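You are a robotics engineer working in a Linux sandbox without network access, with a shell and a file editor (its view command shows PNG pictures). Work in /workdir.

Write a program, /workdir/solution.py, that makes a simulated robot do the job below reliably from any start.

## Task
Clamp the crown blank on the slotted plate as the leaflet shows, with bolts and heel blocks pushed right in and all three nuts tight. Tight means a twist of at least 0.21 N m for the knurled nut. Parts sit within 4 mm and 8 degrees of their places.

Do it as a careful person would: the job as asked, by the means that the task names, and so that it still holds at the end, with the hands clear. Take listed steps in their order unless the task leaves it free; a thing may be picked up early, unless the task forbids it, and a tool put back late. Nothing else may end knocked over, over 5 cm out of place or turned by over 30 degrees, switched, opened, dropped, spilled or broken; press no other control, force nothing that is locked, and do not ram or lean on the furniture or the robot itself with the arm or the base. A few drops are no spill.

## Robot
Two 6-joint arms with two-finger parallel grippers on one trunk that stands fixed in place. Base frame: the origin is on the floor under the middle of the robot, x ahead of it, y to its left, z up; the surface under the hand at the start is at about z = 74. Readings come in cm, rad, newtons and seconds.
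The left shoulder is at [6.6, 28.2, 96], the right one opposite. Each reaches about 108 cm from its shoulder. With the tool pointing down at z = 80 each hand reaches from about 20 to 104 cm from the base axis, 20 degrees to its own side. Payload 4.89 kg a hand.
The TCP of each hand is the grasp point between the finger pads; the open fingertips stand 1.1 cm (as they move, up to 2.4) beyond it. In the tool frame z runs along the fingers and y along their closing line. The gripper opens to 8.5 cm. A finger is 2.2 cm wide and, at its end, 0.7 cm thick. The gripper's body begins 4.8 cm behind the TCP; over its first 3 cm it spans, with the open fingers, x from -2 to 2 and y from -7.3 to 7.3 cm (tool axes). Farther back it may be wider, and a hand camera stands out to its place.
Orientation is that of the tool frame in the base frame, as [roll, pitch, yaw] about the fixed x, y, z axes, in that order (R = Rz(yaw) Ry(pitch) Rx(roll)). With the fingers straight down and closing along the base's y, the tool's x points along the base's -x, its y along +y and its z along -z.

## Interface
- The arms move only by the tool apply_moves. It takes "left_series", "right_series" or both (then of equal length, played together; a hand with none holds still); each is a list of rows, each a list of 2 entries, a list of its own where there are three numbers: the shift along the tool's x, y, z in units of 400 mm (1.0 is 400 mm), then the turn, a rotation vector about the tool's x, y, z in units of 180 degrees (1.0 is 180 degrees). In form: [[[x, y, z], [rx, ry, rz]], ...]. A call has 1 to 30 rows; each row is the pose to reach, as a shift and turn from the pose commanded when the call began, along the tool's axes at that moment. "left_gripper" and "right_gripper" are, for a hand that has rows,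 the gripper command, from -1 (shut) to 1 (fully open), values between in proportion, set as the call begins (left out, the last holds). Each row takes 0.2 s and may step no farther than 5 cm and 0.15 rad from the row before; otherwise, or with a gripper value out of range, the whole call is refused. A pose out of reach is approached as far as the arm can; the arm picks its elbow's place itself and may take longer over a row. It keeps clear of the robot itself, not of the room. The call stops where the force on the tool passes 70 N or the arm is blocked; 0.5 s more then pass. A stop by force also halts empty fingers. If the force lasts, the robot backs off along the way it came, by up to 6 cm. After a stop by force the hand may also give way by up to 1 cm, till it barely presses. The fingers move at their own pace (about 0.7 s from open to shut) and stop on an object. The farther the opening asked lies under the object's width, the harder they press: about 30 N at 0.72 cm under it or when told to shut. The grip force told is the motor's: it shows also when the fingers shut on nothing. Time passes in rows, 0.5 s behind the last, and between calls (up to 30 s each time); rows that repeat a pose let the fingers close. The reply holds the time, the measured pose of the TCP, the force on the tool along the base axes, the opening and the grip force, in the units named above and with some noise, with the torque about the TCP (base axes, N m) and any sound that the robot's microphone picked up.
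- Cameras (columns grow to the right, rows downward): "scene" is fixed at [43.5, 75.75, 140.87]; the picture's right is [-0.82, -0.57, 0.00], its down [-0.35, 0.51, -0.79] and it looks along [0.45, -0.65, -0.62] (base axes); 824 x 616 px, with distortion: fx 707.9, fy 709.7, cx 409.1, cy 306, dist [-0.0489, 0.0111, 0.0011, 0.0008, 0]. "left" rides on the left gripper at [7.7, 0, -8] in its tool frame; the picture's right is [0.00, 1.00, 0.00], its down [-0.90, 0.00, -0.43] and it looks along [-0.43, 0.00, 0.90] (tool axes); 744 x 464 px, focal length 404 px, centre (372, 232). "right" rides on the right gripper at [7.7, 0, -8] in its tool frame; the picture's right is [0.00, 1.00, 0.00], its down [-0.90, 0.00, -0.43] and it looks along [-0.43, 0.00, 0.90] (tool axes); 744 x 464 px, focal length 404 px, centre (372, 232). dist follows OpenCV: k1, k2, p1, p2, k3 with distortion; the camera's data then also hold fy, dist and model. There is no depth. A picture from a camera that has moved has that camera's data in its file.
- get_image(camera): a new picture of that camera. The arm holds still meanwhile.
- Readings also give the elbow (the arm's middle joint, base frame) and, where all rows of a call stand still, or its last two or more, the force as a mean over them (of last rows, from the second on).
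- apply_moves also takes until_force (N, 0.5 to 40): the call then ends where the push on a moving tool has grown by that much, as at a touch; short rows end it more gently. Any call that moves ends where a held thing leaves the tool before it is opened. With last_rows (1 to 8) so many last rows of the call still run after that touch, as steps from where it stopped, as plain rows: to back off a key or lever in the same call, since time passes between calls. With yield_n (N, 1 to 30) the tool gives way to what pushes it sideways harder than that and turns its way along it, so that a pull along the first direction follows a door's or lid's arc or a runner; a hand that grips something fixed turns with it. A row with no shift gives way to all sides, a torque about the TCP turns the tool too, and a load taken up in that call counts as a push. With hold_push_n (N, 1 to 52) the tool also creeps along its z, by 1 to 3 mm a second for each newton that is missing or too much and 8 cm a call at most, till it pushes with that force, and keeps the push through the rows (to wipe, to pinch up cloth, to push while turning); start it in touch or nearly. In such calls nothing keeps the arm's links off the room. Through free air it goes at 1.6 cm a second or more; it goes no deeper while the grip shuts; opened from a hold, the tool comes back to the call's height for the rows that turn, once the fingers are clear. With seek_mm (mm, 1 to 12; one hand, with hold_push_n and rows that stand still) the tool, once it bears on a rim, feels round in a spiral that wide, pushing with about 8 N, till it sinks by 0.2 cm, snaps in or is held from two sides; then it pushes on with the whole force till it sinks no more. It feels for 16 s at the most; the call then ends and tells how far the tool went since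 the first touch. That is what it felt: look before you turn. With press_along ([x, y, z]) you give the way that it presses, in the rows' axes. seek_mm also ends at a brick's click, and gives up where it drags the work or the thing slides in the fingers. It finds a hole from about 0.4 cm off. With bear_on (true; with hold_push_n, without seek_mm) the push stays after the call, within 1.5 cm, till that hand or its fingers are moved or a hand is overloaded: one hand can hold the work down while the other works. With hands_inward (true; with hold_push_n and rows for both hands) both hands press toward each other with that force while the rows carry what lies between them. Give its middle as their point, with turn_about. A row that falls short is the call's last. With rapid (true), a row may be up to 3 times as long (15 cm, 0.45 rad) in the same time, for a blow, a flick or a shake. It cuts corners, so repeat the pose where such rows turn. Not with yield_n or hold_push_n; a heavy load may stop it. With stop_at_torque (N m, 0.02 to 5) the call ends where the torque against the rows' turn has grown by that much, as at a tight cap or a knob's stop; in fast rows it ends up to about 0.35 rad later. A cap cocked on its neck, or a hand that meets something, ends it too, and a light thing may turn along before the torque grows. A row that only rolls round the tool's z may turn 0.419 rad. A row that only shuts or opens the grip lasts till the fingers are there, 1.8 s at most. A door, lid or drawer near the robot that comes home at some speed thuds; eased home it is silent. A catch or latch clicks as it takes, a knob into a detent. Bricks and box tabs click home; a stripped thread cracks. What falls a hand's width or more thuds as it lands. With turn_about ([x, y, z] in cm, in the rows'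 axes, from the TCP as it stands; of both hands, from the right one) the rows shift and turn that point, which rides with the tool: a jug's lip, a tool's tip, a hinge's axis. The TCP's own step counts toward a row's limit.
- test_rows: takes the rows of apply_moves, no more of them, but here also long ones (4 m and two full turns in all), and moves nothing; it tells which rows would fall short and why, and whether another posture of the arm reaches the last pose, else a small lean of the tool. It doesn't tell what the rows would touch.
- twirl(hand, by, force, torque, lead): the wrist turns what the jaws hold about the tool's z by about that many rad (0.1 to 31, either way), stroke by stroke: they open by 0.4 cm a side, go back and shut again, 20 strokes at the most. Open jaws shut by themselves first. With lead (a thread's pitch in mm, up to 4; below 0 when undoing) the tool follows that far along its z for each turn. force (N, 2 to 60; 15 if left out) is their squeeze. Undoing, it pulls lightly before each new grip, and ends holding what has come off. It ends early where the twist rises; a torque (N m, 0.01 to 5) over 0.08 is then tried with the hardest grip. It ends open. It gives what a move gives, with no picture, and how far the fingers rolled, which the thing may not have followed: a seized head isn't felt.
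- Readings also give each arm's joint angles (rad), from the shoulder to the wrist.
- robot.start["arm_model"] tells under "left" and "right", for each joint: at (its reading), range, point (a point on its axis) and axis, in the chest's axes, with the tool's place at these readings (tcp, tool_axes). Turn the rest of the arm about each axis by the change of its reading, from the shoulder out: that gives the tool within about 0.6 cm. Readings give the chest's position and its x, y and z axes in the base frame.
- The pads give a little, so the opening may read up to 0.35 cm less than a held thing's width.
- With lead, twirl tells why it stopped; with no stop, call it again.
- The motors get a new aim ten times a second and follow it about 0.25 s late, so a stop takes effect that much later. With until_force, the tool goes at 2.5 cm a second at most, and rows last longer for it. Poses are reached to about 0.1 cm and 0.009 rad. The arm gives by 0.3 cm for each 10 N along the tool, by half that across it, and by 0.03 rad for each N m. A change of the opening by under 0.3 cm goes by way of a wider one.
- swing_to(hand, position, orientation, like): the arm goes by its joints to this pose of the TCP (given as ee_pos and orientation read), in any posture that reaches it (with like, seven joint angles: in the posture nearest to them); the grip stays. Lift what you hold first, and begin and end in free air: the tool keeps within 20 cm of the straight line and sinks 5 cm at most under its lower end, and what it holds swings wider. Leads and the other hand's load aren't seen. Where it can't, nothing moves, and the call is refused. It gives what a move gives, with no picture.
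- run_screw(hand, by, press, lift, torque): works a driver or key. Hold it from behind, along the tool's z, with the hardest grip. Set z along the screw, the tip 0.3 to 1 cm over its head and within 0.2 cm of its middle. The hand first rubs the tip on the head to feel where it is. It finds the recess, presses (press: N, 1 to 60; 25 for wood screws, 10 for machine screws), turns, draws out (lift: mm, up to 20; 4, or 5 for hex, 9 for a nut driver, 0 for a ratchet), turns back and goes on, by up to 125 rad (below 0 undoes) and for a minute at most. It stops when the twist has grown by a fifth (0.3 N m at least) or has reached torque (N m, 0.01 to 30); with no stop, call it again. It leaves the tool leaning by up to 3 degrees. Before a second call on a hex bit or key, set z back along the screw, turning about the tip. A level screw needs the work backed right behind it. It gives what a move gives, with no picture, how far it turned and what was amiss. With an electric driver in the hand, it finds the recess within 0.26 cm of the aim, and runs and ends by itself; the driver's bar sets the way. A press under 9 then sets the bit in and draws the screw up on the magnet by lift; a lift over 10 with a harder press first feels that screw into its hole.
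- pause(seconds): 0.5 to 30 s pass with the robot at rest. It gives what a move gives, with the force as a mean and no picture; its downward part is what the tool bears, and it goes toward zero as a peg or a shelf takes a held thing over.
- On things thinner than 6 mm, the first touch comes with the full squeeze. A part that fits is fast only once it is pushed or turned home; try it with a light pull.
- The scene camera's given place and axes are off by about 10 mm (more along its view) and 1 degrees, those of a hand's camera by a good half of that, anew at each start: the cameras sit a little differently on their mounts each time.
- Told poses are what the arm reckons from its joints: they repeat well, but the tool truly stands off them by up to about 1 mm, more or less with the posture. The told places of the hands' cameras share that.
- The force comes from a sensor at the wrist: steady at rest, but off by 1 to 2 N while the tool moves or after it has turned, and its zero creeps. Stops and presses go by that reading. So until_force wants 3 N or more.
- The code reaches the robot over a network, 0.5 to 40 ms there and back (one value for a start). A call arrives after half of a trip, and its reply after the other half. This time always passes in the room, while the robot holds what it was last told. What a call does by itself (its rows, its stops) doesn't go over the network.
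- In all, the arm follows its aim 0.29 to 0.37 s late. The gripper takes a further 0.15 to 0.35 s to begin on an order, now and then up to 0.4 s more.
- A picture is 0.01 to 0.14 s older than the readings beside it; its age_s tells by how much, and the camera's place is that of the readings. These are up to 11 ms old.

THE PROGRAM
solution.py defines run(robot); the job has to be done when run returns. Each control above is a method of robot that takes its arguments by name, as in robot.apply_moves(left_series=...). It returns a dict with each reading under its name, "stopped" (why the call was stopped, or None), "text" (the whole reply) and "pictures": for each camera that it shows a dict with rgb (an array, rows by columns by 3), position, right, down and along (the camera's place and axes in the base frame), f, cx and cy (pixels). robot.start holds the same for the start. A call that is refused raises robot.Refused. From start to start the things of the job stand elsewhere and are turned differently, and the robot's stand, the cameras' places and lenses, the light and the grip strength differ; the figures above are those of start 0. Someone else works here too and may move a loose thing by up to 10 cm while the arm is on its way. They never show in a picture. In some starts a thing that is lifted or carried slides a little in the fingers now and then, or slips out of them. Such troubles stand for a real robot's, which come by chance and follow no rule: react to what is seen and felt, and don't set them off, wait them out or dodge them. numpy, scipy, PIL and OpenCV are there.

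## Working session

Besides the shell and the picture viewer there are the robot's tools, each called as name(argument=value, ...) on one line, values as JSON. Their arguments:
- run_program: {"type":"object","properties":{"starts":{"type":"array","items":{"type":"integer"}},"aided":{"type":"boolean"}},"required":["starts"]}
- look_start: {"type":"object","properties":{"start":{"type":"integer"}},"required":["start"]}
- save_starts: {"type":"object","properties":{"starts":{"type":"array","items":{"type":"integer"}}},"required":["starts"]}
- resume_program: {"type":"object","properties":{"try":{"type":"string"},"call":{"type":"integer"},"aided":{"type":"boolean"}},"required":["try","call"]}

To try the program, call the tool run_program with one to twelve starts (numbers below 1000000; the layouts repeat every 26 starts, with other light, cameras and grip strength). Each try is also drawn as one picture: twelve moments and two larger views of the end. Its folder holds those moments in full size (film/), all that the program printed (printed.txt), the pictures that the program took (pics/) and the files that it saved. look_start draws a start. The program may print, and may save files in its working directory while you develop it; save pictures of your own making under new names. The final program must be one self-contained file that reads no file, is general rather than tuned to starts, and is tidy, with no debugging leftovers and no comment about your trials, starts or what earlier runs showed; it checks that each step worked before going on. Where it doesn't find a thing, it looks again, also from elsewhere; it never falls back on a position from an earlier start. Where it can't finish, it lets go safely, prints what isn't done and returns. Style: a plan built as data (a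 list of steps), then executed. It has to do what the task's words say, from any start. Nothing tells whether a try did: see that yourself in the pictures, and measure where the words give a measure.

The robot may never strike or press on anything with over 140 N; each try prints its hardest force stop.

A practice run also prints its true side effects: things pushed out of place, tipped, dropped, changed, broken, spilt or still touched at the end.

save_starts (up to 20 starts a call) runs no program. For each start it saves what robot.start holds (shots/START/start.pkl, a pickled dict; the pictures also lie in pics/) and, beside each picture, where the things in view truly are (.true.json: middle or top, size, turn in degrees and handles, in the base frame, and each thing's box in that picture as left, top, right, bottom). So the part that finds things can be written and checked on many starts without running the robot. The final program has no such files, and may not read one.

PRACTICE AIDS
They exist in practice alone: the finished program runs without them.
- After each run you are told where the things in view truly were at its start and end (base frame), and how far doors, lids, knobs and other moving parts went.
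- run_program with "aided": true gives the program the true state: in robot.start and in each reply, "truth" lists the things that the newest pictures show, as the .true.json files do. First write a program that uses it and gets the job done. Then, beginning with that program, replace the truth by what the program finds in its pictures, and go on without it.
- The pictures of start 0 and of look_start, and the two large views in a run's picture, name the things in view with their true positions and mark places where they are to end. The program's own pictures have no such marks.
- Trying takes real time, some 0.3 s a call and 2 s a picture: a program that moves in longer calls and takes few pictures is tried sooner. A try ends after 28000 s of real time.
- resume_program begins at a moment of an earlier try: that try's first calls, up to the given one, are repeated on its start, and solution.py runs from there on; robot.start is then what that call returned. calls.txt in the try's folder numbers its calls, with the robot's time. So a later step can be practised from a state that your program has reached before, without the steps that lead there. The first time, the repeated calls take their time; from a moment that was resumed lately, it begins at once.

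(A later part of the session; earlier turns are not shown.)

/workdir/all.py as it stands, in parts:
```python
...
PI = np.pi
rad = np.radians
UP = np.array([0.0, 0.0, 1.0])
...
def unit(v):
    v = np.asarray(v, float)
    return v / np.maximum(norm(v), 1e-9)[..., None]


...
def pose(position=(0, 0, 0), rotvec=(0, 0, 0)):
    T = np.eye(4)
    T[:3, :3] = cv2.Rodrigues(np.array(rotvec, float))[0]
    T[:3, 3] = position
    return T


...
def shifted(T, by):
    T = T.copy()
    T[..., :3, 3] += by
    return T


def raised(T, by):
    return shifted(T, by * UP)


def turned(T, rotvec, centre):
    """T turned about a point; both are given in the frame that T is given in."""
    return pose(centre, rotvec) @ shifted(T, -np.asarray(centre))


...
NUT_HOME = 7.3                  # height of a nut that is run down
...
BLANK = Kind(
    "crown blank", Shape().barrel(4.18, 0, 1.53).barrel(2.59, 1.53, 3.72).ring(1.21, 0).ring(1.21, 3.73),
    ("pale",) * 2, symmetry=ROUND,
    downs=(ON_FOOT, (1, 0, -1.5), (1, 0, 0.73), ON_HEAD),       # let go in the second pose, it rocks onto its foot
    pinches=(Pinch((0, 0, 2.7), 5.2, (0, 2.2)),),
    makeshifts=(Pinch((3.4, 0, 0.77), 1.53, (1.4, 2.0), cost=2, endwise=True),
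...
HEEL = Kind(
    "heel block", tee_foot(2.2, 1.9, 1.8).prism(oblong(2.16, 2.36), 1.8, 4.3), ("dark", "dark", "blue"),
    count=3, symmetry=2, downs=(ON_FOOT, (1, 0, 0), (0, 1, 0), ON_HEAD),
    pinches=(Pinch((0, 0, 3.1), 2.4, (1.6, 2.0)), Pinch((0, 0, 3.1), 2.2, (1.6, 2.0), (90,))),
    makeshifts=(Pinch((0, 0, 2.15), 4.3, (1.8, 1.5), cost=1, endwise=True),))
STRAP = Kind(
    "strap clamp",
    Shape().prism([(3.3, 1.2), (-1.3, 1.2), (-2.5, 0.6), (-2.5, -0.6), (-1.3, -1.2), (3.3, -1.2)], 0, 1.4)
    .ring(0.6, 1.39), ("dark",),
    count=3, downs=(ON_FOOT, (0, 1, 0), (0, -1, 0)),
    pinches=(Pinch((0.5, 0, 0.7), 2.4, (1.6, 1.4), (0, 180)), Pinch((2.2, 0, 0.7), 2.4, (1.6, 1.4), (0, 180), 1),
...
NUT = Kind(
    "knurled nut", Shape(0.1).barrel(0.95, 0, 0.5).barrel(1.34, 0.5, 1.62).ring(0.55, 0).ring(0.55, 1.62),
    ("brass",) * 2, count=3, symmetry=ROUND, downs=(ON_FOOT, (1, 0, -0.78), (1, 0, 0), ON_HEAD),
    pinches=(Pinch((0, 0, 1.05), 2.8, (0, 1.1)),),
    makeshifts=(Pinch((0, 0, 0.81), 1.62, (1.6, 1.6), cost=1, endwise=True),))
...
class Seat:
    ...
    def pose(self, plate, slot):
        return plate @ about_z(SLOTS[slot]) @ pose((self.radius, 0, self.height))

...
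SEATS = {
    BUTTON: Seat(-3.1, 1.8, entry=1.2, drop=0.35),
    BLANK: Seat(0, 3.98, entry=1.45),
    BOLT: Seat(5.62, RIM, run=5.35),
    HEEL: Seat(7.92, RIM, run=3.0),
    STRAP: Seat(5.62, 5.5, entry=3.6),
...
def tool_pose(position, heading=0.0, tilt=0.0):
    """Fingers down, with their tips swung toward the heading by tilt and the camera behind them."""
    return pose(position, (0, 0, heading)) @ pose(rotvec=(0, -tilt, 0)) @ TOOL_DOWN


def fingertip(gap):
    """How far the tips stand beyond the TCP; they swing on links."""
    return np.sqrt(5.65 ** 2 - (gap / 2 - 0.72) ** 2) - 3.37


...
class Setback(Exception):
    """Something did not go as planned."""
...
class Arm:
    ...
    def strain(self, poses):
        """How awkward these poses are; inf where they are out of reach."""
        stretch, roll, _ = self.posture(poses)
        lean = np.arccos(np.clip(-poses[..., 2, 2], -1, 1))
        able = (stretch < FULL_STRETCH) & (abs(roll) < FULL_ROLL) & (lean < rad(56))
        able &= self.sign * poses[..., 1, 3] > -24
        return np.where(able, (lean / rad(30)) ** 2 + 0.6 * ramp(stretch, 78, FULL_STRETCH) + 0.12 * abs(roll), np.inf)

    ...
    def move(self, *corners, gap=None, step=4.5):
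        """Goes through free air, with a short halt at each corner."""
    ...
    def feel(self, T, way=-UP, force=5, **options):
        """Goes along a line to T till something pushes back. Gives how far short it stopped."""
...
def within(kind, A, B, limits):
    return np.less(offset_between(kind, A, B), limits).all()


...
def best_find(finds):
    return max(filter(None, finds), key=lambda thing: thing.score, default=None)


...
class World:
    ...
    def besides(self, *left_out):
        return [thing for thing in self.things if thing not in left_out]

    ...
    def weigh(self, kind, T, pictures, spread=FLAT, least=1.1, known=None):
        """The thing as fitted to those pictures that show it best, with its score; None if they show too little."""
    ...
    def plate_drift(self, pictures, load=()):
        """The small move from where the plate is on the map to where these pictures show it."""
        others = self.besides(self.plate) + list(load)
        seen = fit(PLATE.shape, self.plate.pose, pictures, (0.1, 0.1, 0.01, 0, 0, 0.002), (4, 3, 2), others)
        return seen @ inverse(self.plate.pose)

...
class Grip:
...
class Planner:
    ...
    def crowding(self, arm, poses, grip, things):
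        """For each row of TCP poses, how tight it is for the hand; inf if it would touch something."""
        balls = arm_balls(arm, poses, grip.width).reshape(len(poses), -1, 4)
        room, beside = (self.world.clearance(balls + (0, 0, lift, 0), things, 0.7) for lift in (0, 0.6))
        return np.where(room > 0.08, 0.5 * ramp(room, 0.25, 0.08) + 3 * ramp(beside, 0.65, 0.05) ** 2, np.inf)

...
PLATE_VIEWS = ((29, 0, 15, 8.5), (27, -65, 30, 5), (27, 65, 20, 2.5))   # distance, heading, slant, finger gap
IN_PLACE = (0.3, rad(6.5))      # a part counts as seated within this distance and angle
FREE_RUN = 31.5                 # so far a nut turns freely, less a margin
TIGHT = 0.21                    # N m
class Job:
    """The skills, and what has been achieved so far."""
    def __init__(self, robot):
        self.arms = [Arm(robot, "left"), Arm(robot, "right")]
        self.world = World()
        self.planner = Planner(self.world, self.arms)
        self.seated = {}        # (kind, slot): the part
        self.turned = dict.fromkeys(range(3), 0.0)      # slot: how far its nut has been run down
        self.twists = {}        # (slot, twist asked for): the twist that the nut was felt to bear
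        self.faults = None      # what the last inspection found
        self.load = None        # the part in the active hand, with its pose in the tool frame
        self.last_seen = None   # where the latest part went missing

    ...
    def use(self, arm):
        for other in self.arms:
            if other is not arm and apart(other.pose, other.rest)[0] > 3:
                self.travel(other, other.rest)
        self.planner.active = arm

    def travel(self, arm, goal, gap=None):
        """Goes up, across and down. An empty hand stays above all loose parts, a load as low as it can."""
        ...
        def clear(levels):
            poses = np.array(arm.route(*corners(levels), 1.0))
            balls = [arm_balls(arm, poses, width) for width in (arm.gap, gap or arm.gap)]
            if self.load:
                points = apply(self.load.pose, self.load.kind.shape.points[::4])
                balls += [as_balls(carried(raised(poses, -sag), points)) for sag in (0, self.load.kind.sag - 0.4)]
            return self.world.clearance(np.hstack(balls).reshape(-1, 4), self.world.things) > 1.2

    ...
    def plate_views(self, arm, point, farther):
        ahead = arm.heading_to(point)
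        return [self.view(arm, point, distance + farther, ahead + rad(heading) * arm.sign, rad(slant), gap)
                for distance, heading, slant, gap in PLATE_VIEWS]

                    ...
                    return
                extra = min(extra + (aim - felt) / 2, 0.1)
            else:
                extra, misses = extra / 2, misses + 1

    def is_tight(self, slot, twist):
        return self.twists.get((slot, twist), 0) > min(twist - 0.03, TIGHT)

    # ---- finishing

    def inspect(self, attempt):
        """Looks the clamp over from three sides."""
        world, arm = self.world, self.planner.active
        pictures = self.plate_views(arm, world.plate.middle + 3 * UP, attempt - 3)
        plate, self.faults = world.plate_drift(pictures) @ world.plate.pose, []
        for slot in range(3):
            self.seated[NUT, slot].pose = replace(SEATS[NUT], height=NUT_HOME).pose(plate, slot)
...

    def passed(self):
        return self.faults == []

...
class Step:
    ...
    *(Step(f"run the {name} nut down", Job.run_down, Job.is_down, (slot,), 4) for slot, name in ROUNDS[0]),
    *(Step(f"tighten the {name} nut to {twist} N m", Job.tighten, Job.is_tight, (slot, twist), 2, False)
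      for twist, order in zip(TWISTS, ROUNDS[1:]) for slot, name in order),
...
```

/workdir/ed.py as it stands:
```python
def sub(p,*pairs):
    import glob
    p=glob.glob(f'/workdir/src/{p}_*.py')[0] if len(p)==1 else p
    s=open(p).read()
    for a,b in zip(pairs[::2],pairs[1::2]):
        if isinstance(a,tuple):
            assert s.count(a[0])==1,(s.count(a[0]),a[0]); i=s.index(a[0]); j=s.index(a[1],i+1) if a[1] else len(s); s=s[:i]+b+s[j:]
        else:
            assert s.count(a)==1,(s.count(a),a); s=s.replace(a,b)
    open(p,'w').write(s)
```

View /workdir/v/a.png

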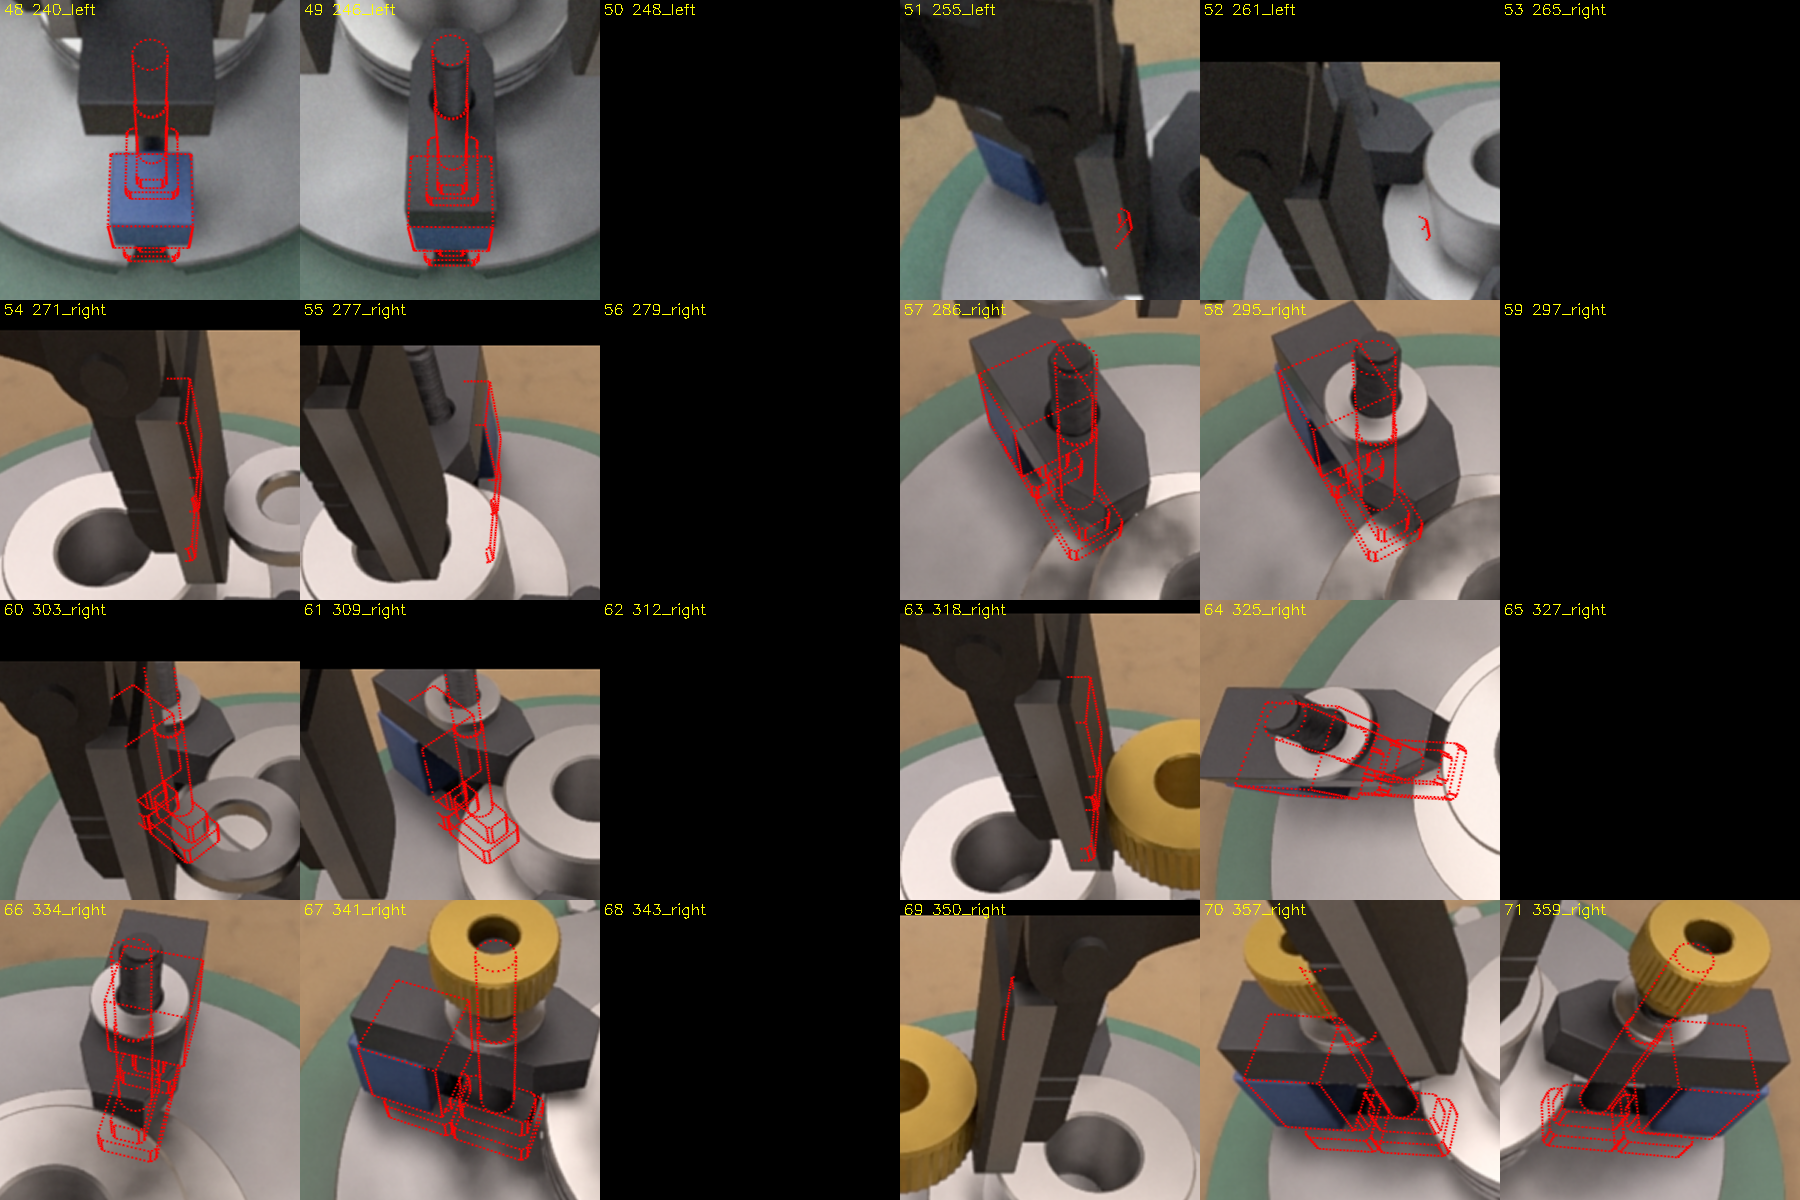

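```bash
cd /workdir && cat src/g_planning.py && sed -n 200,250p src/c_catalogue.py && grep -n "def tool_pose" -A8 src/a_geometry.py && cat dev/wrap.py
```

```text
# ------------------------------------------------- choosing hands and grips

TILTS = rad([sign * tilt for sign in (1, -1) for tilt in (*range(0, 50, 7), *range(56, 180, 11))][1:])
BITES = list(product((0, 0.3, -0.3, 0.6, -0.6), (0, 0.1, 0.35, 0.6, 0.9)))  # from the pad's middle line and its tip
LOW_PART = 3.0                  # a part that lies lower than this can be drawn along under the fingertips
EASY = 4.5                      # a move of less cost is made without seeking a way by the table


@dataclass
class Grip:
    tool: np.ndarray            # the TCP's pose in the part's frame
    width: float
    cost: float = 0.0


@dataclass
class Move:
    """A part taken from one pose along a way of poses, with one grip."""
    cost: float = np.inf
    part: Thing = None
    arm: Arm = None
    grip: Grip = None
    start: np.ndarray = None
    way: np.ndarray = None
    final: bool = False         # the way ends at the part's seat
    captive: bool = False       # the part is already in its slot and can't be lifted
    wiped: bool = False         # the part isn't gripped, but wiped along with the fingertips


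def cheapest(moves):
    return min(moves, key=lambda move: move.cost, default=Move())


@lru_cache(maxsize=None)
def grips_of(kind, pinches, least=0.2):
    """The ways of holding a part by these pinches that cover at least this share of its faces."""
    grips = []
    for pinch, tilt, (aside, depth) in product(pinches, TILTS, BITES):
        tips = tool_pose((0, 0, 0), 0, tilt) @ pose((aside, 0, depth))
        face = [(x * pinch.face[0], 0, z * pinch.face[1]) for x, z in product(np.linspace(-0.45, 0.45, 7), repeat=2)]
        x, _, z = apply(inverse(tips), face).T
        cover = ramp(np.minimum(1.1 - abs(x), -z), 0, 0.5).mean()
        cost, hand = pinch.cost + 3 * (1 - cover) ** 2 + 0.3 * abs(aside), hand_balls(pinch.width + 0.2)
        for frame in pinch.frames() if cover > least else ():
            tool = frame @ tips @ pose(-fingertip(pinch.width) * UP)
            if (kind.shape.distance(apply(tool, hand[:, :3])) - hand[:, 3]).min() > 0.07:
                grips.append(Grip(tool, pinch.width, cost + 0.3 * abs(frame[1, 0])))
    return grips


def as_balls(points, radius=0.0):
    return np.concatenate([points, np.broadcast_to(radius, points.shape[:-1])[..., None]], -1)


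def carried(poses, points):
    """The points, given in a frame, for each of these poses of that frame."""
    return points @ np.swapaxes(poses[..., :3, :3], -1, -2) + poses[..., None, :3, 3]


def arm_balls(arm, poses, gap):
    hand = hand_balls(round(gap, 1))
    return np.concatenate([as_balls(carried(poses, hand[:, :3]), hand[:, 3]), as_balls(arm.posture(poses)[2], 6.5)], -2)


def snagging(kind, poses, grip):
    """inf for those poses of a part in which it bars the fingers' way straight down to the grip, else 0."""
    hand = hand_balls(round(grip.width + SLACK, 1))
    points = apply(grip.tool, hand[:, :3]) + np.multiply.outer((1, 2.5), poses[:, None, 2, :3])
    room = kind.shape.distance(points.reshape(-1, 3)).reshape(points.shape[:-1]) - hand[:, 3]
    return np.where(room.min((0, 2)) > 0, 0, np.inf)


def hover_height(part):
    """From so far above the grip, the fingers clear the part and the camera sees it."""
    return max(4.0, part.hull[:, 2].max() - apply(part.pose, part.kind.pinches[0].point)[2] + 2.8)


class Planner:
    def __init__(self, world, arms):
        self.world, self.arms = world, arms
        self.active = None
        self.tried = []         # TCP poses of the tries since the last one that worked

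    def staleness(self, poses):
        """What these TCP poses cost for being like those of tries that failed."""
        return sum(2.0 * (norm((poses - T)[..., :3, 3]) + 2 * norm((poses - T)[..., :3, 0]) < 0.8) for T in self.tried)

    def crowding(self, arm, poses, grip, things):
        """For each row of TCP poses, how tight it is for the hand; inf if it would touch something."""
        balls = arm_balls(arm, poses, grip.width).reshape(len(poses), -1, 4)
        room, beside = (self.world.clearance(balls + (0, 0, lift, 0), things, 0.7) for lift in (0, 0.6))
        return np.where(room > 0.08, 0.5 * ramp(room, 0.25, 0.08) + 3 * ramp(beside, 0.65, 0.05) ** 2, np.inf)

    def direct(self, part, ways, things, entry=0.0, grips=None):
        """The cheapest move of the part along one of the ways (rows of poses), clear of the things."""
        kind, best = part.kind, Move()
        loose = [thing for thing in things if not thing.fixed]
        swept = as_balls(carried(raised(ways, 0.3), kind.shape.points[::8])).reshape(len(ways), -1, 4)
        ends = (part.pose @ kind.turns)[:, None], ways[self.world.clearance(swept, loose) > 0.15]
        grips = grips or grips_of(kind, kind.pinches, 0.7 if kind is BOLT else 0.2)
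        for poses in ends:
            downward = poses[:, 0, 2, :3] @ np.reshape([grip.tool[:3, 2] for grip in grips], (-1, 3)).T < -0.55
            grips = [grip for grip, usable in zip(grips, downward.any(0)) if usable]
        for arm in self.arms if grips else ():
            tools = [poses @ np.array([grip.tool for grip in grips])[:, None, None] for poses in ends]
            strains = [np.maximum(arm.strain(poses), arm.strain(raised(poses, lift))) + 4 * abs(poses[..., 2, 1])
                       for poses, lift in zip(tools, (hover_height(part), entry + kind.sag + 1))]
            strains = [strain.max(2) for strain in strains]
            strains[0] += self.staleness(tools[0][:, :, 0])
            costs = np.array([grip.cost for grip in grips]) + 0.3 * (arm is not self.active)
            bounds = costs + strains[0].min(1) + strains[1].min(1)
            for g in np.argsort(bounds):
                if bounds[g] >= best.cost - 0.03:
                    break
                cost, chosen = costs[g], []
                for poses, tool, strain in zip(ends, tools, strains):
                    able = cost + strain[g] < best.cost
                    total = np.where(able, strain[g], np.inf)
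                    if able.any():
                        total[able] += self.crowding(arm, tool[g][able], grips[g], things)
                        total[able] += snagging(kind, poses[able, 0], grips[g])
                    cost += total.min()
                    chosen.append(poses[total.argmin()])
                if cost < best.cost:
                    best = Move(cost, part, arm, grips[g], chosen[0][0], chosen[1])
        return best

    def free_spots(self, part, price, count):
        """A few points of the table with room for the part; price tells what each costs besides."""
        spots = self.world.spots
        room = np.min([thing.distance(spots + 0.7 * UP) for thing in self.world.besides(part)], 0)
        room -= norm((part.hull - part.middle)[:, :2]).max()
        costs = np.where(room > 1.2, price(spots) + ramp(room, 5, 1.2), np.inf)
        for _ in range(count):
            if np.isfinite(costs).any():
                spot = spots[costs.argmin()]
                costs[norm(spots - spot) < 8] = np.inf
                yield spot

    def shared_spots(self, part, goal, count):
        """Free spots on the part's way to the goal; those that both hands reach come first."""
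        def price(spots):
            reach = np.max([norm((spots - arm.base)[:, :2]) for arm in self.arms], 0)
            return 0.02 * (norm(spots - part.middle) + norm(spots - goal)) + 2 * ramp(reach, 88, 100)
        return self.free_spots(part, price, count)

    def by_the_table(self, part, ways, entry):
        """The first of two moves, between which the part stands on the table."""
        kind, things, best = part.kind, self.world.besides(part), Move()
        for spot in self.shared_spots(part, ways[0, 0, :3, 3], 5):
            for rest in kind.rests[:ROUND // kind.symmetry:3]:
                stand = Thing(kind, shifted(rest, spot))
                onward = self.direct(stand, ways, things, entry)
                if onward.cost < best.cost:
                    first = self.direct(part, (stand.pose @ kind.turns)[:, None], things)
                    first.cost += onward.cost + 1.5
                    best = cheapest([best, first])
            if best.cost < 2 * EASY:
                break
        return best

    def onto_table(self, part, spots, rests):
        def turns(rest):
            return part.kind.turns[::12 if part.kind.symmetry == ROUND and lean_of(rest) > 0.1 else 1]
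        ways = np.array([shifted(rest, spot) @ turn for spot in spots for rest in rests for turn in turns(rest)])
        grips = grips_of(part.kind, part.kind.pinches + part.kind.makeshifts)
        return self.direct(part, ways[:, None], self.world.besides(part), grips=grips) if len(ways) else Move()

    def turn_over(self, part, goal):
        """A move that leaves the part nearer to upright."""
        rests = [rest for rest in part.kind.rests if lean_of(rest) < lean_of(part.pose) - 0.8]
        return self.onto_table(part, self.shared_spots(part, goal, 2), rests)

    def fetch(self, part):
        """A move that lays the part down as it lies, but where the hand has most play, with its top toward it."""
        def price(spots):
            return 0.1 * norm((spots - arm.base)[:, :2])
        arm = self.lift_off(part, self.world.besides(part)).arm
        rests = [rest for rest in part.kind.rests
                 if abs(lean_of(rest) - lean_of(part.pose)) < 0.8 and rest[0, 2] < 0.01 - 0.9 * np.sin(lean_of(rest))]
        spots = [spot for spot in self.free_spots(part, price, 3) if norm(spot - part.middle) > 5]
        return self.onto_table(part, spots, rests)

    def lift_off(self, part, things):
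        """The cheapest move that just lifts the part as it lies."""
        grips = grips_of(part.kind, part.kind.pinches + part.kind.makeshifts)
        return self.direct(part, raised(part.pose @ part.kind.turns, 0.1)[:, None], things, grips=grips)

    def wipes(self, part):
        """Moves that wipe the part to where it can be gripped, with the fingertips behind it or on a low one."""
        things, (bottom, top) = self.world.besides(part), np.sort(part.hull[:, 2])[[0, -1]]
        hands = np.array([tool_pose((0, 0, 0), rad(heading), rad(tilt))
                          for heading, tilt in product(range(0, 360, 15), (0, 12, -12, 24, -24))])
        tips = carried(hands, hand_balls(0)[:, :3])
        hands = shifted(hands, -np.array([points[points[:, 2] < points[:, 2].min() + 0.01].mean(0) for points in tips]))
        for along in at_height(circle(1, 16), 0):
            way = np.array([shifted(part.pose, length * along) for length in (0, 1, 2, 3)])
            if self.world.clearance(as_balls(carried(raised(way[1:], 0.4), part.kind.shape.points)), things).min() < 0:
                continue
            onward = min(self.lift_off(replace(part, pose=way[-1]), things).cost, 30 + 3 * along[0])
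            onward += norm(self.world.spots - part.middle - 3 * along).min() / 3
            behind = ((part.hull - part.middle) @ along).min() - 1.8
            touches = [(behind, bottom + 0.15)] + [(ahead, top) for ahead in (0, 0.7, 1.4) if top - bottom < LOW_PART]
            starts = np.vstack([shifted(hands, np.r_[part.middle[:2], z] + ahead * along) for ahead, z in touches])
            tools = way @ inverse(part.pose) @ starts[:, None]
            for arm in self.arms:
                costs = arm.strain(raised(tools, hover_height(part))).max(1) + self.staleness(starts)
                costs += self.crowding(arm, tools, Grip(None, 0), things)
                costs[np.isinf(self.crowding(arm, raised(starts, 0.1), Grip(None, 0), [part]))] = np.inf
                grip = Grip(inverse(part.pose) @ starts[costs.argmin()], 0)
                if np.isfinite(costs.min()):
                    yield Move(costs.min() + onward, part, arm, grip, part.pose, way, wiped=True)

    def make_room(self, part, ways, entry):
        """A move that takes another part out of this one's way."""
        fixtures = self.world.fixtures()
        move = self.direct(part, ways, fixtures, entry)
        if move.part is None:
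            move = self.lift_off(part, fixtures)
        needed = [as_balls(carried(ways[0], part.kind.shape.points[::8])).reshape(-1, 4)]
        if move.part:
            tools = np.r_[[move.start], move.way] @ move.grip.tool
            needed.append(arm_balls(move.arm, tools, move.grip.width).reshape(-1, 4))
        needed = np.vstack(needed)
        needed = needed[needed[:, 2] - needed[:, 3] < self.world.table + 9]
        for other in self.world.besides(part, *fixtures):
            if (other.distance(needed[:, :3]) - needed[:, 3]).min() < 0.3:
                def price(spots, other=other):
                    room = (norm(spots[:, None, :2] - needed[:, :2]) - needed[:, 3]).min(1)
                    return np.where(room > other.kind.shape.radius + 3, 0.05 * norm(spots - other.middle), np.inf)
                lying = other.kind.resting(-other.pose[2, :3])
                rests = [about_z(turn) @ lying for turn in np.arange(0, 2 * PI, PI / 6)]
                yield self.onto_table(other, self.free_spots(other, price, 2), rests)

    def along_its_slot(self, part):
        """The move that pushes the part home, if it is caught in a slot."""
        seat, plate = SEATS[part.kind], self.world.plate.pose
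        for slot in range(3 if seat.run else 0):
            along, *off = apply(inverse(seat.pose(plate, slot)), part.pose[:3, 3])
            if -0.5 < along < seat.run - 0.3 and norm(off) < 0.6 and lean_of(part.pose) < 0.3:
                ways = replace(seat, run=max(along, 0.1)).way(plate, slot) @ part.kind.turns[:, None]
                way = min(ways, key=lambda way: apart(way[0], part.pose)[1])
                move = self.direct(replace(part, pose=way[0]), ways, self.world.besides(part))
                if move.part:
                    start = part.pose @ inverse(way[0]) @ move.way[0]
                    return replace(move, part=part, start=start, final=True, captive=True)
        return None

    def next_move(self, kind, slot):
        """The move that brings one of the loose parts of this kind to its seat or nearer to that, or None."""
        seat, parts = SEATS[kind], self.world.loose(kind)
        for move in filter(None, map(self.along_its_slot, parts)):
            return move
        ways = seat.way(self.world.plate.pose, slot) @ kind.turns[:, None]
        best = cheapest(self.direct(part, ways, self.world.besides(part), seat.entry) for part in parts)
        best.final = True
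        if best.cost < EASY:
            return best
        free = [part for part in parts if self.lift_off(part, self.world.besides(part)).part]
        for moves in ([best] + [self.by_the_table(part, ways, seat.entry) for part in free],
                      (self.turn_over(part, ways[0, 0, :3, 3]) for part in free),
                      (self.fetch(part) for part in free),
                      (move for part in parts for move in self.make_room(part, ways, seat.entry)),
                      (move for part in parts for move in self.wipes(part))):
            if (move := cheapest(moves)).part:
                return move
        return None

    def stroke(self, nut, longest):
        """The arm, its first pose and the angle of a stroke that turns the nut down."""
        best, grip = (-np.inf, None, None, 0), Grip(None, NUT.pinches[0].width)
        tips = np.r_[nut.middle[:2], self.world.table + NUT_HOME + 0.5]
        for arm, tilt in product(self.arms, rad([0, 7, 12, 17, 22])):
            poses = np.array([tool_pose(tips, arm.heading_to(tips) + turn, tilt) @ pose(-fingertip(grip.width) * UP)
                              for turn in np.arange(2.4, -2.41, -0.1)])
            costs = arm.strain(poses) + arm.strain(raised(poses, 4))
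            able = np.isfinite(costs + self.crowding(arm, poses, grip, self.world.besides(nut)))
            for first, end in np.flatnonzero(np.diff(np.r_[0, able, 0])).reshape(-1, 2):
                room = 0.1 * (end - 1 - first)
                angle = min(room, longest, 2.6 if tilt else room)
                merit = angle - 4 * tilt + 0.3 * (arm is self.active)
                if room > 0.5 and merit > best[0]:
                    best = merit, arm, poses[first + int(5 * (room - angle))], angle
        if best[1] is None:
            raise Setback("no hand can turn the nut")
        return best[1:]


# ------------------------------------------------------------------- the hand

WIDE_OPEN = 8.5
SLACK = 0.9                     # the fingers come and go opened so much wider than the part
TOOL_DOWN = pose(rotvec=(0, PI, 0))
CAMERA_MOUNT = pose((7.7, 0, -8.1), (0, -0.445, 0)) @ about_z(PI / 2)


def tool_pose(position, heading=0.0, tilt=0.0):
    """Fingers down, with their tips swung toward the heading by tilt and the camera behind them."""
    return pose(position, (0, 0, heading)) @ pose(rotvec=(0, -tilt, 0)) @ TOOL_DOWN


def fingertip(gap):
    """How far the tips stand beyond the TCP; they swing on links."""
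    return np.sqrt(5.65 ** 2 - (gap / 2 - 0.72) ** 2) - 3.37


def finger_shape(gap):
    """The fingers as their camera sees them, with the edges of the pads."""
    shape, inner, outer, tip = Shape(0.08), gap / 2, gap / 2 + 0.69, fingertip(gap)
    for side in (1, -1):
        for a, b in (((1.03, inner + 0.1, -0.14), (1.03, outer - 0.1, -0.14)), ((0.8, inner, 0), (-0.8, inner, 0)),
                     ((-1.08, inner, -0.3), (-1.08, inner, -3.4)), ((1.08, outer, -0.3), (1.08, outer, -3.4))):
            shape.line(*(np.array([a, b]) * (1, side, 1) + tip * UP))
        for half, profile in ((1.12, ((0, 0), (0.75, 0), (0.75, 3.8), (0, 3.8))),
                              (0.9, ((0.7, 0.4), (1.4, 0.6), (2.0, 3.8), (0.7, 3.8))),
                              (2.0, ((0.1, 3.7), (1.4, 3.7), (1.6, 7), (-inner * 0.6, 7))),
                              (1.2, ((0, 3.4), (2.0, 3.4), (3.5, 4.5), (6.4, 8), (0, 8)))):
            shape.solid([(x, side * (inner + y), tip - back) for x in (-half, half) for y, back in profile])
    return shape


@lru_cache(maxsize=None)
def hand_balls(gap):
    """Balls (x, y, z, radius) in the tool frame that stand for the hand, from this gap to SLACK wider."""
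    finger = [(x, y, 0, 0) for x in np.linspace(-1.08, 1.08, 5) for y in (0, 0.72)]
    finger += [(x, y, back, 0) for x in (-1.1, 1.1) for y in (0, 0.72) for back in (0.7, 1.4, 2.1, 3)]
    finger += [(x, 0, back, 0) for x in (-1.9, 1.9) for back in (4.2, 5.2)]
    finger += [(x, 1.45, back, 0) for x in (-0.8, 0, 0.8) for back in (0.7, 1.6, 2.5)]
    finger += [(-1.2, 0.9, 4.5, 0.9), (1.2, 0.9, 4.5, 0.9), (0, 1.3, 3.3, 0.9), (0, 2.2, 4.8, 1.3)]
    balls = [(x, gap / 2 + y + SLACK / 2 * (y > 0), fingertip(gap) - back, r) for x, y, back, r in finger]
    balls += [(0, 5.5, -6.5, 2.0), (0, 2, -7.5, 2.4), (8.8, 0.8, -10.2, 3.0)]
    balls += [(x, -y, z, r) for x, y, z, r in balls]
    balls += [(5.5, 0, -12.2, 2.0), (-4.7, 0, -11.5, 3.2)]
    return np.array(balls + [(0, 0, -11, 4.8), (0, 0, -15, 5.0), (0, 0, -19, 5.0), (0, 0, -24.2, 6.5)])
```

```bash
cd /workdir && cat > /tmp/e3.py <<'E'
from ed import sub
sub('g','''    def stroke(self, nut, longest):''','''    def shove(self, heel, slot):
        """The arm, and its poses with the shut fingers a little behind the seated heel block and touching it."""
        seat = SEATS[HEEL].pose(self.world.plate.pose, slot)
        hands = [turned(tool_pose((1.08, 0, z), PI, lean), (tilt, 0, 0), (1.08, 0, z))
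                 @ pose((1.08, 0, -fingertip(0)), roll * UP)
                 for z, lean, tilt, roll in product((2.6, 3.2), rad([8, 16]), rad(range(-35, 36, 7)), (0, PI))]
        ways = seat @ np.array([(shifted(hand, (1.2, 0, 0)), hand) for hand in hands])
        costs = np.array([arm.strain(raised(ways, 6)).max(1) + 0.3 * (arm is not self.active)
                          + self.crowding(arm, ways, Grip(None, 0), self.world.besides(heel)) for arm in self.arms])
        if np.isinf(costs.min()):
            raise Setback("no hand can get behind the heel block")
        return self.arms[costs.min(1).argmin()], *ways[costs.min(0).argmin()]

    def stroke(self, nut, longest):''')
sub('h','''        self.faults = None ''','''        self.crept = None       # the slots whose heel blocks the last look found off their places
        self.faults = None ''',
('''    # ---- finishing''','''    def passed(self):'''),'''    # ---- checking the clamp

    def look_over(self, kinds, limits, attempt):
        """Looks at the clamp from three sides. Gives kind and slot of those parts that aren't seen within limits."""
        world, arm = self.world, self.planner.active
        pictures = self.plate_views(arm, world.plate.middle + 3 * UP, attempt - 3)
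        plate = world.plate_drift(pictures) @ world.plate.pose
        for slot in range(3):
            self.seated[NUT, slot].pose = replace(SEATS[NUT], height=NUT_HOME).pose(plate, slot)

        def in_place(part, slot):
            due = part.pose if part.kind is NUT else SEATS[part.kind].pose(plate, slot)
            seen = best_find(world.weigh(part.kind, due @ pose((out, 0, 0)), pictures, least=0.3, known=part)
                             for out in ((0, 0.25, 0.5, 0.75) if part.kind is HEEL else (0,)))
            return seen and seen.score > 0.22 and within(part.kind, due, seen.pose, limits)

        return [(kind, slot) for (kind, slot), part in self.seated.items()
                if kind in kinds and not in_place(part, slot)]

    def push_heels(self, attempt):
        """Pushes those heel blocks home again that have crept outward while the nuts went on."""
        self.crept = [slot for _, slot in self.look_over((HEEL,), (0.15 + 0.05 * attempt, IN_PLACE[1]), attempt)]
        for slot in self.crept:
            arm, behind, touching = self.planner.shove(self.seated[HEEL, slot], slot)
            inward = unit((touching - behind)[:3, 3])
            self.use(arm)
            self.travel(arm, raised(behind, 6), 0)
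            if arm.feel(behind) > 0.3:
                raise Setback("the fingers met something on their way to the heel block")
            arm.feel(shifted(touching, 0.25 * inward), inward)
            arm.move(behind, raised(behind, 6), step=1.5)

    def heels_home(self):
        return self.crept == []

    def inspect(self, attempt):
        self.faults = [kind.name for kind, _ in self.look_over((BLANK, HEEL, STRAP, NUT), TOLERANCE, attempt)]
        if self.faults:
            raise Setback("out of place: " + ", ".join(self.faults))

''',
'''IN_PLACE = (0.3, rad(6.5))      # a part counts as seated within this distance and angle
''','''TOLERANCE = (0.4, rad(8))       # the distance and angle that the finished clamp's parts may be off
IN_PLACE = (0.3, rad(6.5))      # a part counts as seated within these
''',
"for width in (arm.gap, gap or arm.gap)]","for width in (arm.gap, arm.gap if gap is None else gap)]")
sub('i','''    *(Step(f"tighten the''','''    Step("see that the heel blocks are still right in", Job.push_heels, Job.heels_home, attempts=4, needed=False),
    *(Step(f"tighten the''')
E
PYTHONPATH=. python3 /tmp/e3.py; cat t38.py; cat dev/wrap.py | head -70; cat dev/dropb.py
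```

```text
from t24 import *
seen=set()
for d in sorted(glob.glob('runs/02[3561]_*')+glob.glob('runs/01[895]_*'))[::-1]:
    k=int(d.split('start')[1])%26
    if k in seen or not os.path.exists(d+'/log.pkl'): continue
    r=Run(d[5:]); j=r.job; a=min(n for n,v in r.states.items() if v[0].startswith('seat')); restore(j,r.states[a][1]); w=j.world
    if any(w.lacking(kd) for kd in MOVABLE): continue
    seen.add(k)
    for kind in SEATS:
        for slot in (1,2,0)[-kind.count:]:
            for _ in range(6):
                m=j.planner.next_move(kind,slot); print(k,slot,desc(m) if m else 'NONE',flush=True)
                if not m: break
                m.part.pose=m.way[-1]; j.planner.active=m.arm
                if m.final: m.part.pose=SEATS[kind].pose(w.plate.pose,slot); m.part.fixed=True; j.seated[kind,slot]=m.part; break
    for slot in range(3):
        for L in (4.6,1.0):
            arm,T,ang=j.planner.stroke(j.seated[NUT,slot],L); print(k,slot,'stroke',arm.side,round(np.degrees(lean_of(T@TOOL_DOWN))),round(ang,1))

# ---- dev wrapper
import pickle as _pk, sys as _sys, traceback as _tb, time as _tm, base64 as _b64, zlib as _zl
np.set_printoptions(suppress=True,precision=2,linewidth=250)
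_K={k.name:k for k in MOVABLE+(LEAFLET,PLATE)}
class _D: n=0; t=0; log=[]; states={}; job=None; truth=[]; rep=None; RESUME=None; EXP=None; STOP=None
def _p(*a): print(f'[{_D.n} {_D.t:.0f}]',*[('%.2f'%x if isinstance(x,(float,np.floating)) else x) for x in a],flush=True)
def _state(j):
    w=j.world
    return dict(arms=[(a.side,a.frame,a.mount,a.lag,a.table_tint) for a in j.arms],things=[(t.kind.name,t.pose,t.fixed,t.score) for t in w.things],table=w.table,spots=w.spots,
      seated={(k.name,s):w.things.index(t) for (k,s),t in j.seated.items() if t in w.things},active=j.planner.active and j.planner.active.side,load=j.load and (j.load.kind.name,j.load.pose),last=j.last_seen,twists=dict(j.twists),turned=dict(j.turned))
def _restore(j,s):
    w=j.world; A={a.side:a for a in j.arms}
    for side,*v in s['arms']: a=A[side]; a.frame,a.mount,a.lag,a.table_tint=v
    w.things=[Thing(_K[n],*v) for n,*v in s['things']]; w.table=s['table']; w.spots=s['spots']; w.plate=next((t for t in w.things if t.kind is PLATE),None)
    j.seated={(_K[n],k):w.things[i] for (n,k),i in s['seated'].items()}; j.planner.active=A.get(s['active']); j.load=s['load'] and Thing(_K[s['load'][0]],s['load'][1]); j.last_seen=s['last']; j.twists.update(s['twists']); j.turned.update(s.get('turned',{}))
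def _vs(t):
    c=[u for u in _D.truth or [] if u['name']=={'washer':'clamp washer'}.get(t.kind.name,t.kind.name)]
    if not c: return ''
    u=min(c,key=lambda u:norm(u['centre']-t.middle)); s='err%s'%(t.middle-u['centre'])
    if t.kind.symmetry<3: s+='/%.0f'%np.degrees(wrap(yaw_of(t.pose)-rad(u['yaw']),2*PI/t.kind.symmetry))
    return s+(' tilt%s'%u['tilt'] if u['tilt'] else '')
class _R:
    def __init__(s,r): s.r=r; s.start=r.start; s.Refused=r.Refused
    def __getattr__(s,name):
        def f(**k):
            _D.n+=1
            rep=getattr(s.r,name)(**k); _D.t=rep.get('time_s',_D.t)
            if name=='get_image':
                _D.truth=rep.get('truth'); a=[a for a in _D.job.arms if a.side==k['camera']]
                sh=dict(rep['pictures'][k['camera']]); del sh['rgb']
                _D.log.append(dict(n=_D.n,side=k['camera'],gap=a[0].gap if a else 0,shot=sh,truth=_D.truth,state=_state(_D.job),by=_sys._getframe(2).f_code.co_name))
            else:
                _D.rep=rep
                if rep['stopped'] and 'asked' not in rep['stopped'] or 'out of reach' in rep['text'] or 'seek_mm' in k or any(x and not x.startswith(('left','right','time_s','chest','stop')) for x in rep['text'].split('\n')):
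                    _p('  !',[x for x in k if x[-6:] not in('series','ripper')],'|'.join(x for x in rep['text'].split('\n') if not x.startswith(('left_','right_','time_s','chest')))[:300])
            return rep
        return f
def _hook(cls,name,after=None,before=None):
    f=getattr(cls,name)
    def g(*a,**k):
        b=before(*a,**k) if before else None; r=f(*a,**k)
        if after: after(r,b,*a,**k)
        return r
    setattr(cls,name,g)
def _desc(m):
    if m is None: return 'none'
    a=m.start@m.grip.tool; b=m.way[0]@m.grip.tool; t=lambda T:np.degrees(np.arctan2(-T[2,0],-T[2,2]))
    return '%s%s %s cost %.1f tilt(%d,%d) from %s to %s'%(m.part.kind.name,'' if m.final else '~' if m.wiped else '*',m.arm.side[0].upper(),m.cost,round(t(a)),round(t(b)),m.part.middle.round(1),m.way[-1][:3,3].round(1))
def _init(r,b,j,*a):
    _D.job=j
    if _D.RESUME: _D.n,s=_pk.loads(_zl.decompress(_b64.b64decode(_D.RESUME))); _restore(j,s)
_hook(Job,'__init__',_init)
_hook(Planner,'next_move',lambda r,b,*a:_p(' plan',_desc(r),'%.0fs'%(_tm.process_time()-b)),lambda *a:_tm.process_time())
_hook(World,'confirm',lambda r,b,w,t,p,*a,**k:_p('  confirm',r,p.likeness(t.kind,t.pose,w.besides(t))[0],'d',t.middle-b,_vs(t)),lambda w,t,*a,**k:t.middle)
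def _ih(r,b,j,p):
    t=Thing(j.load.kind,p.tool@j.load.pose); _p('  in_hand',r,p.likeness(t.kind,t.pose)[0],'d',j.load.middle-apply(b,t.kind.shape.middle),'ry',rotvec_of(j.load.pose@inverse(b))[1],_vs(t))
_hook(Job,'in_hand',_ih,lambda j,p:j.load.pose)
_hook(Arm,'feel',lambda r,b,a,T,*x,**k:_p('  feel',r,'e',(a.pose-T)[:3,3],'F',a.force,'hit' if _D.rep['stopped'] else ''))
_hook(World,'take_stock',lambda r,b,w,*a,**k:_p(' stock %.0fs'%(_tm.process_time()-b),{k.name:w.lacking(k) for k in MOVABLE if w.lacking(k)},['%s %s %.2f'%(t.kind.name,t.middle.round(1),t.score) for t in w.loose() if t.score<CERTAIN or lean_of(t.pose)>.1]),lambda *a,**k:_tm.process_time())
def _tn(r,b,a,angle,*x,**k):
    if angle>0: _p('stroke',a.side[0],angle,'done',-wrap(yaw_of(a.pose)-b[0]+angle/2)+angle/2,k.get('stop_at_torque',''),'hit' if r else '','tw',a.torque[2]-b[1],'sq',a.squeeze,'F',a.force,'tilt %.0f'%np.degrees(lean_of(a.pose@TOOL_DOWN)))
_hook(Arm,'turn',_tn,lambda a,*x,**k:(yaw_of(a.pose),a.torque[2]))
_hook(Job,'tighten',lambda r,b,j,slot,*a:_p('twist',slot,j.twists[slot,a[0]]))
_hook(World,'weigh',lambda r,b,w,k,T,*a,**kw:_p('twist seen',k.name,r and (r.score.round(2),(r.pose-T)[:3,3],np.degrees(offset_between(k,T,r.pose)[1]).round(1))) if _sys._getframe(2).f_code.co_name=='inspect' else 0)
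_attempt,_run=attempt,run
class _Stop(Exception): pass
def attempt(robot,text,*a):
    _p('==',text); _D.states[_D.n]=(text,_state(_D.job))
    if _D.STOP and _D.STOP in text: raise _Stop
# dev stress: lets carried parts fall at random
_nd=[]; _rng=np.random.default_rng(); _play=Arm.play
def _dplay(a,poses,gap=None,**k):
    f=_sys._getframe; j=_D.job
    if j.load and f(1).f_code.co_name=='move' and f(2).f_code.co_name=='travel' and f(3).f_code.co_name=='bring' and len(poses)>5 and _rng.random()<(1.*(j.load.kind is BLANK and f(3).f_locals["move"].final and len(_nd)<3)):
        n=min(len(poses),7) if _rng.random()<.25 else _rng.integers(4,len(poses)+1)
        _play(a,poses[:n-3]); _play(a,poses[n-3:n],a.gap+.7); _p('DROP',j.load.kind.name,a.pose[:3,3].round(1)); _play(a,[a.pose],0)
        _nd.append(1); raise Setback("slipped")
    return _play(a,poses,gap,**k)
Arm.play=_dplay
def exp(j,R): j.withdraw(0)
_nf=[0]; _lf=Job.look_for
def _lf2(j,kind,attempt):
    _lf(j,kind,attempt); _nf[0]=_nf[0]+1 if not j.world.loose(kind) else 0
    if _nf[0]>=1: raise _Stop
Job.look_for=_lf2
```

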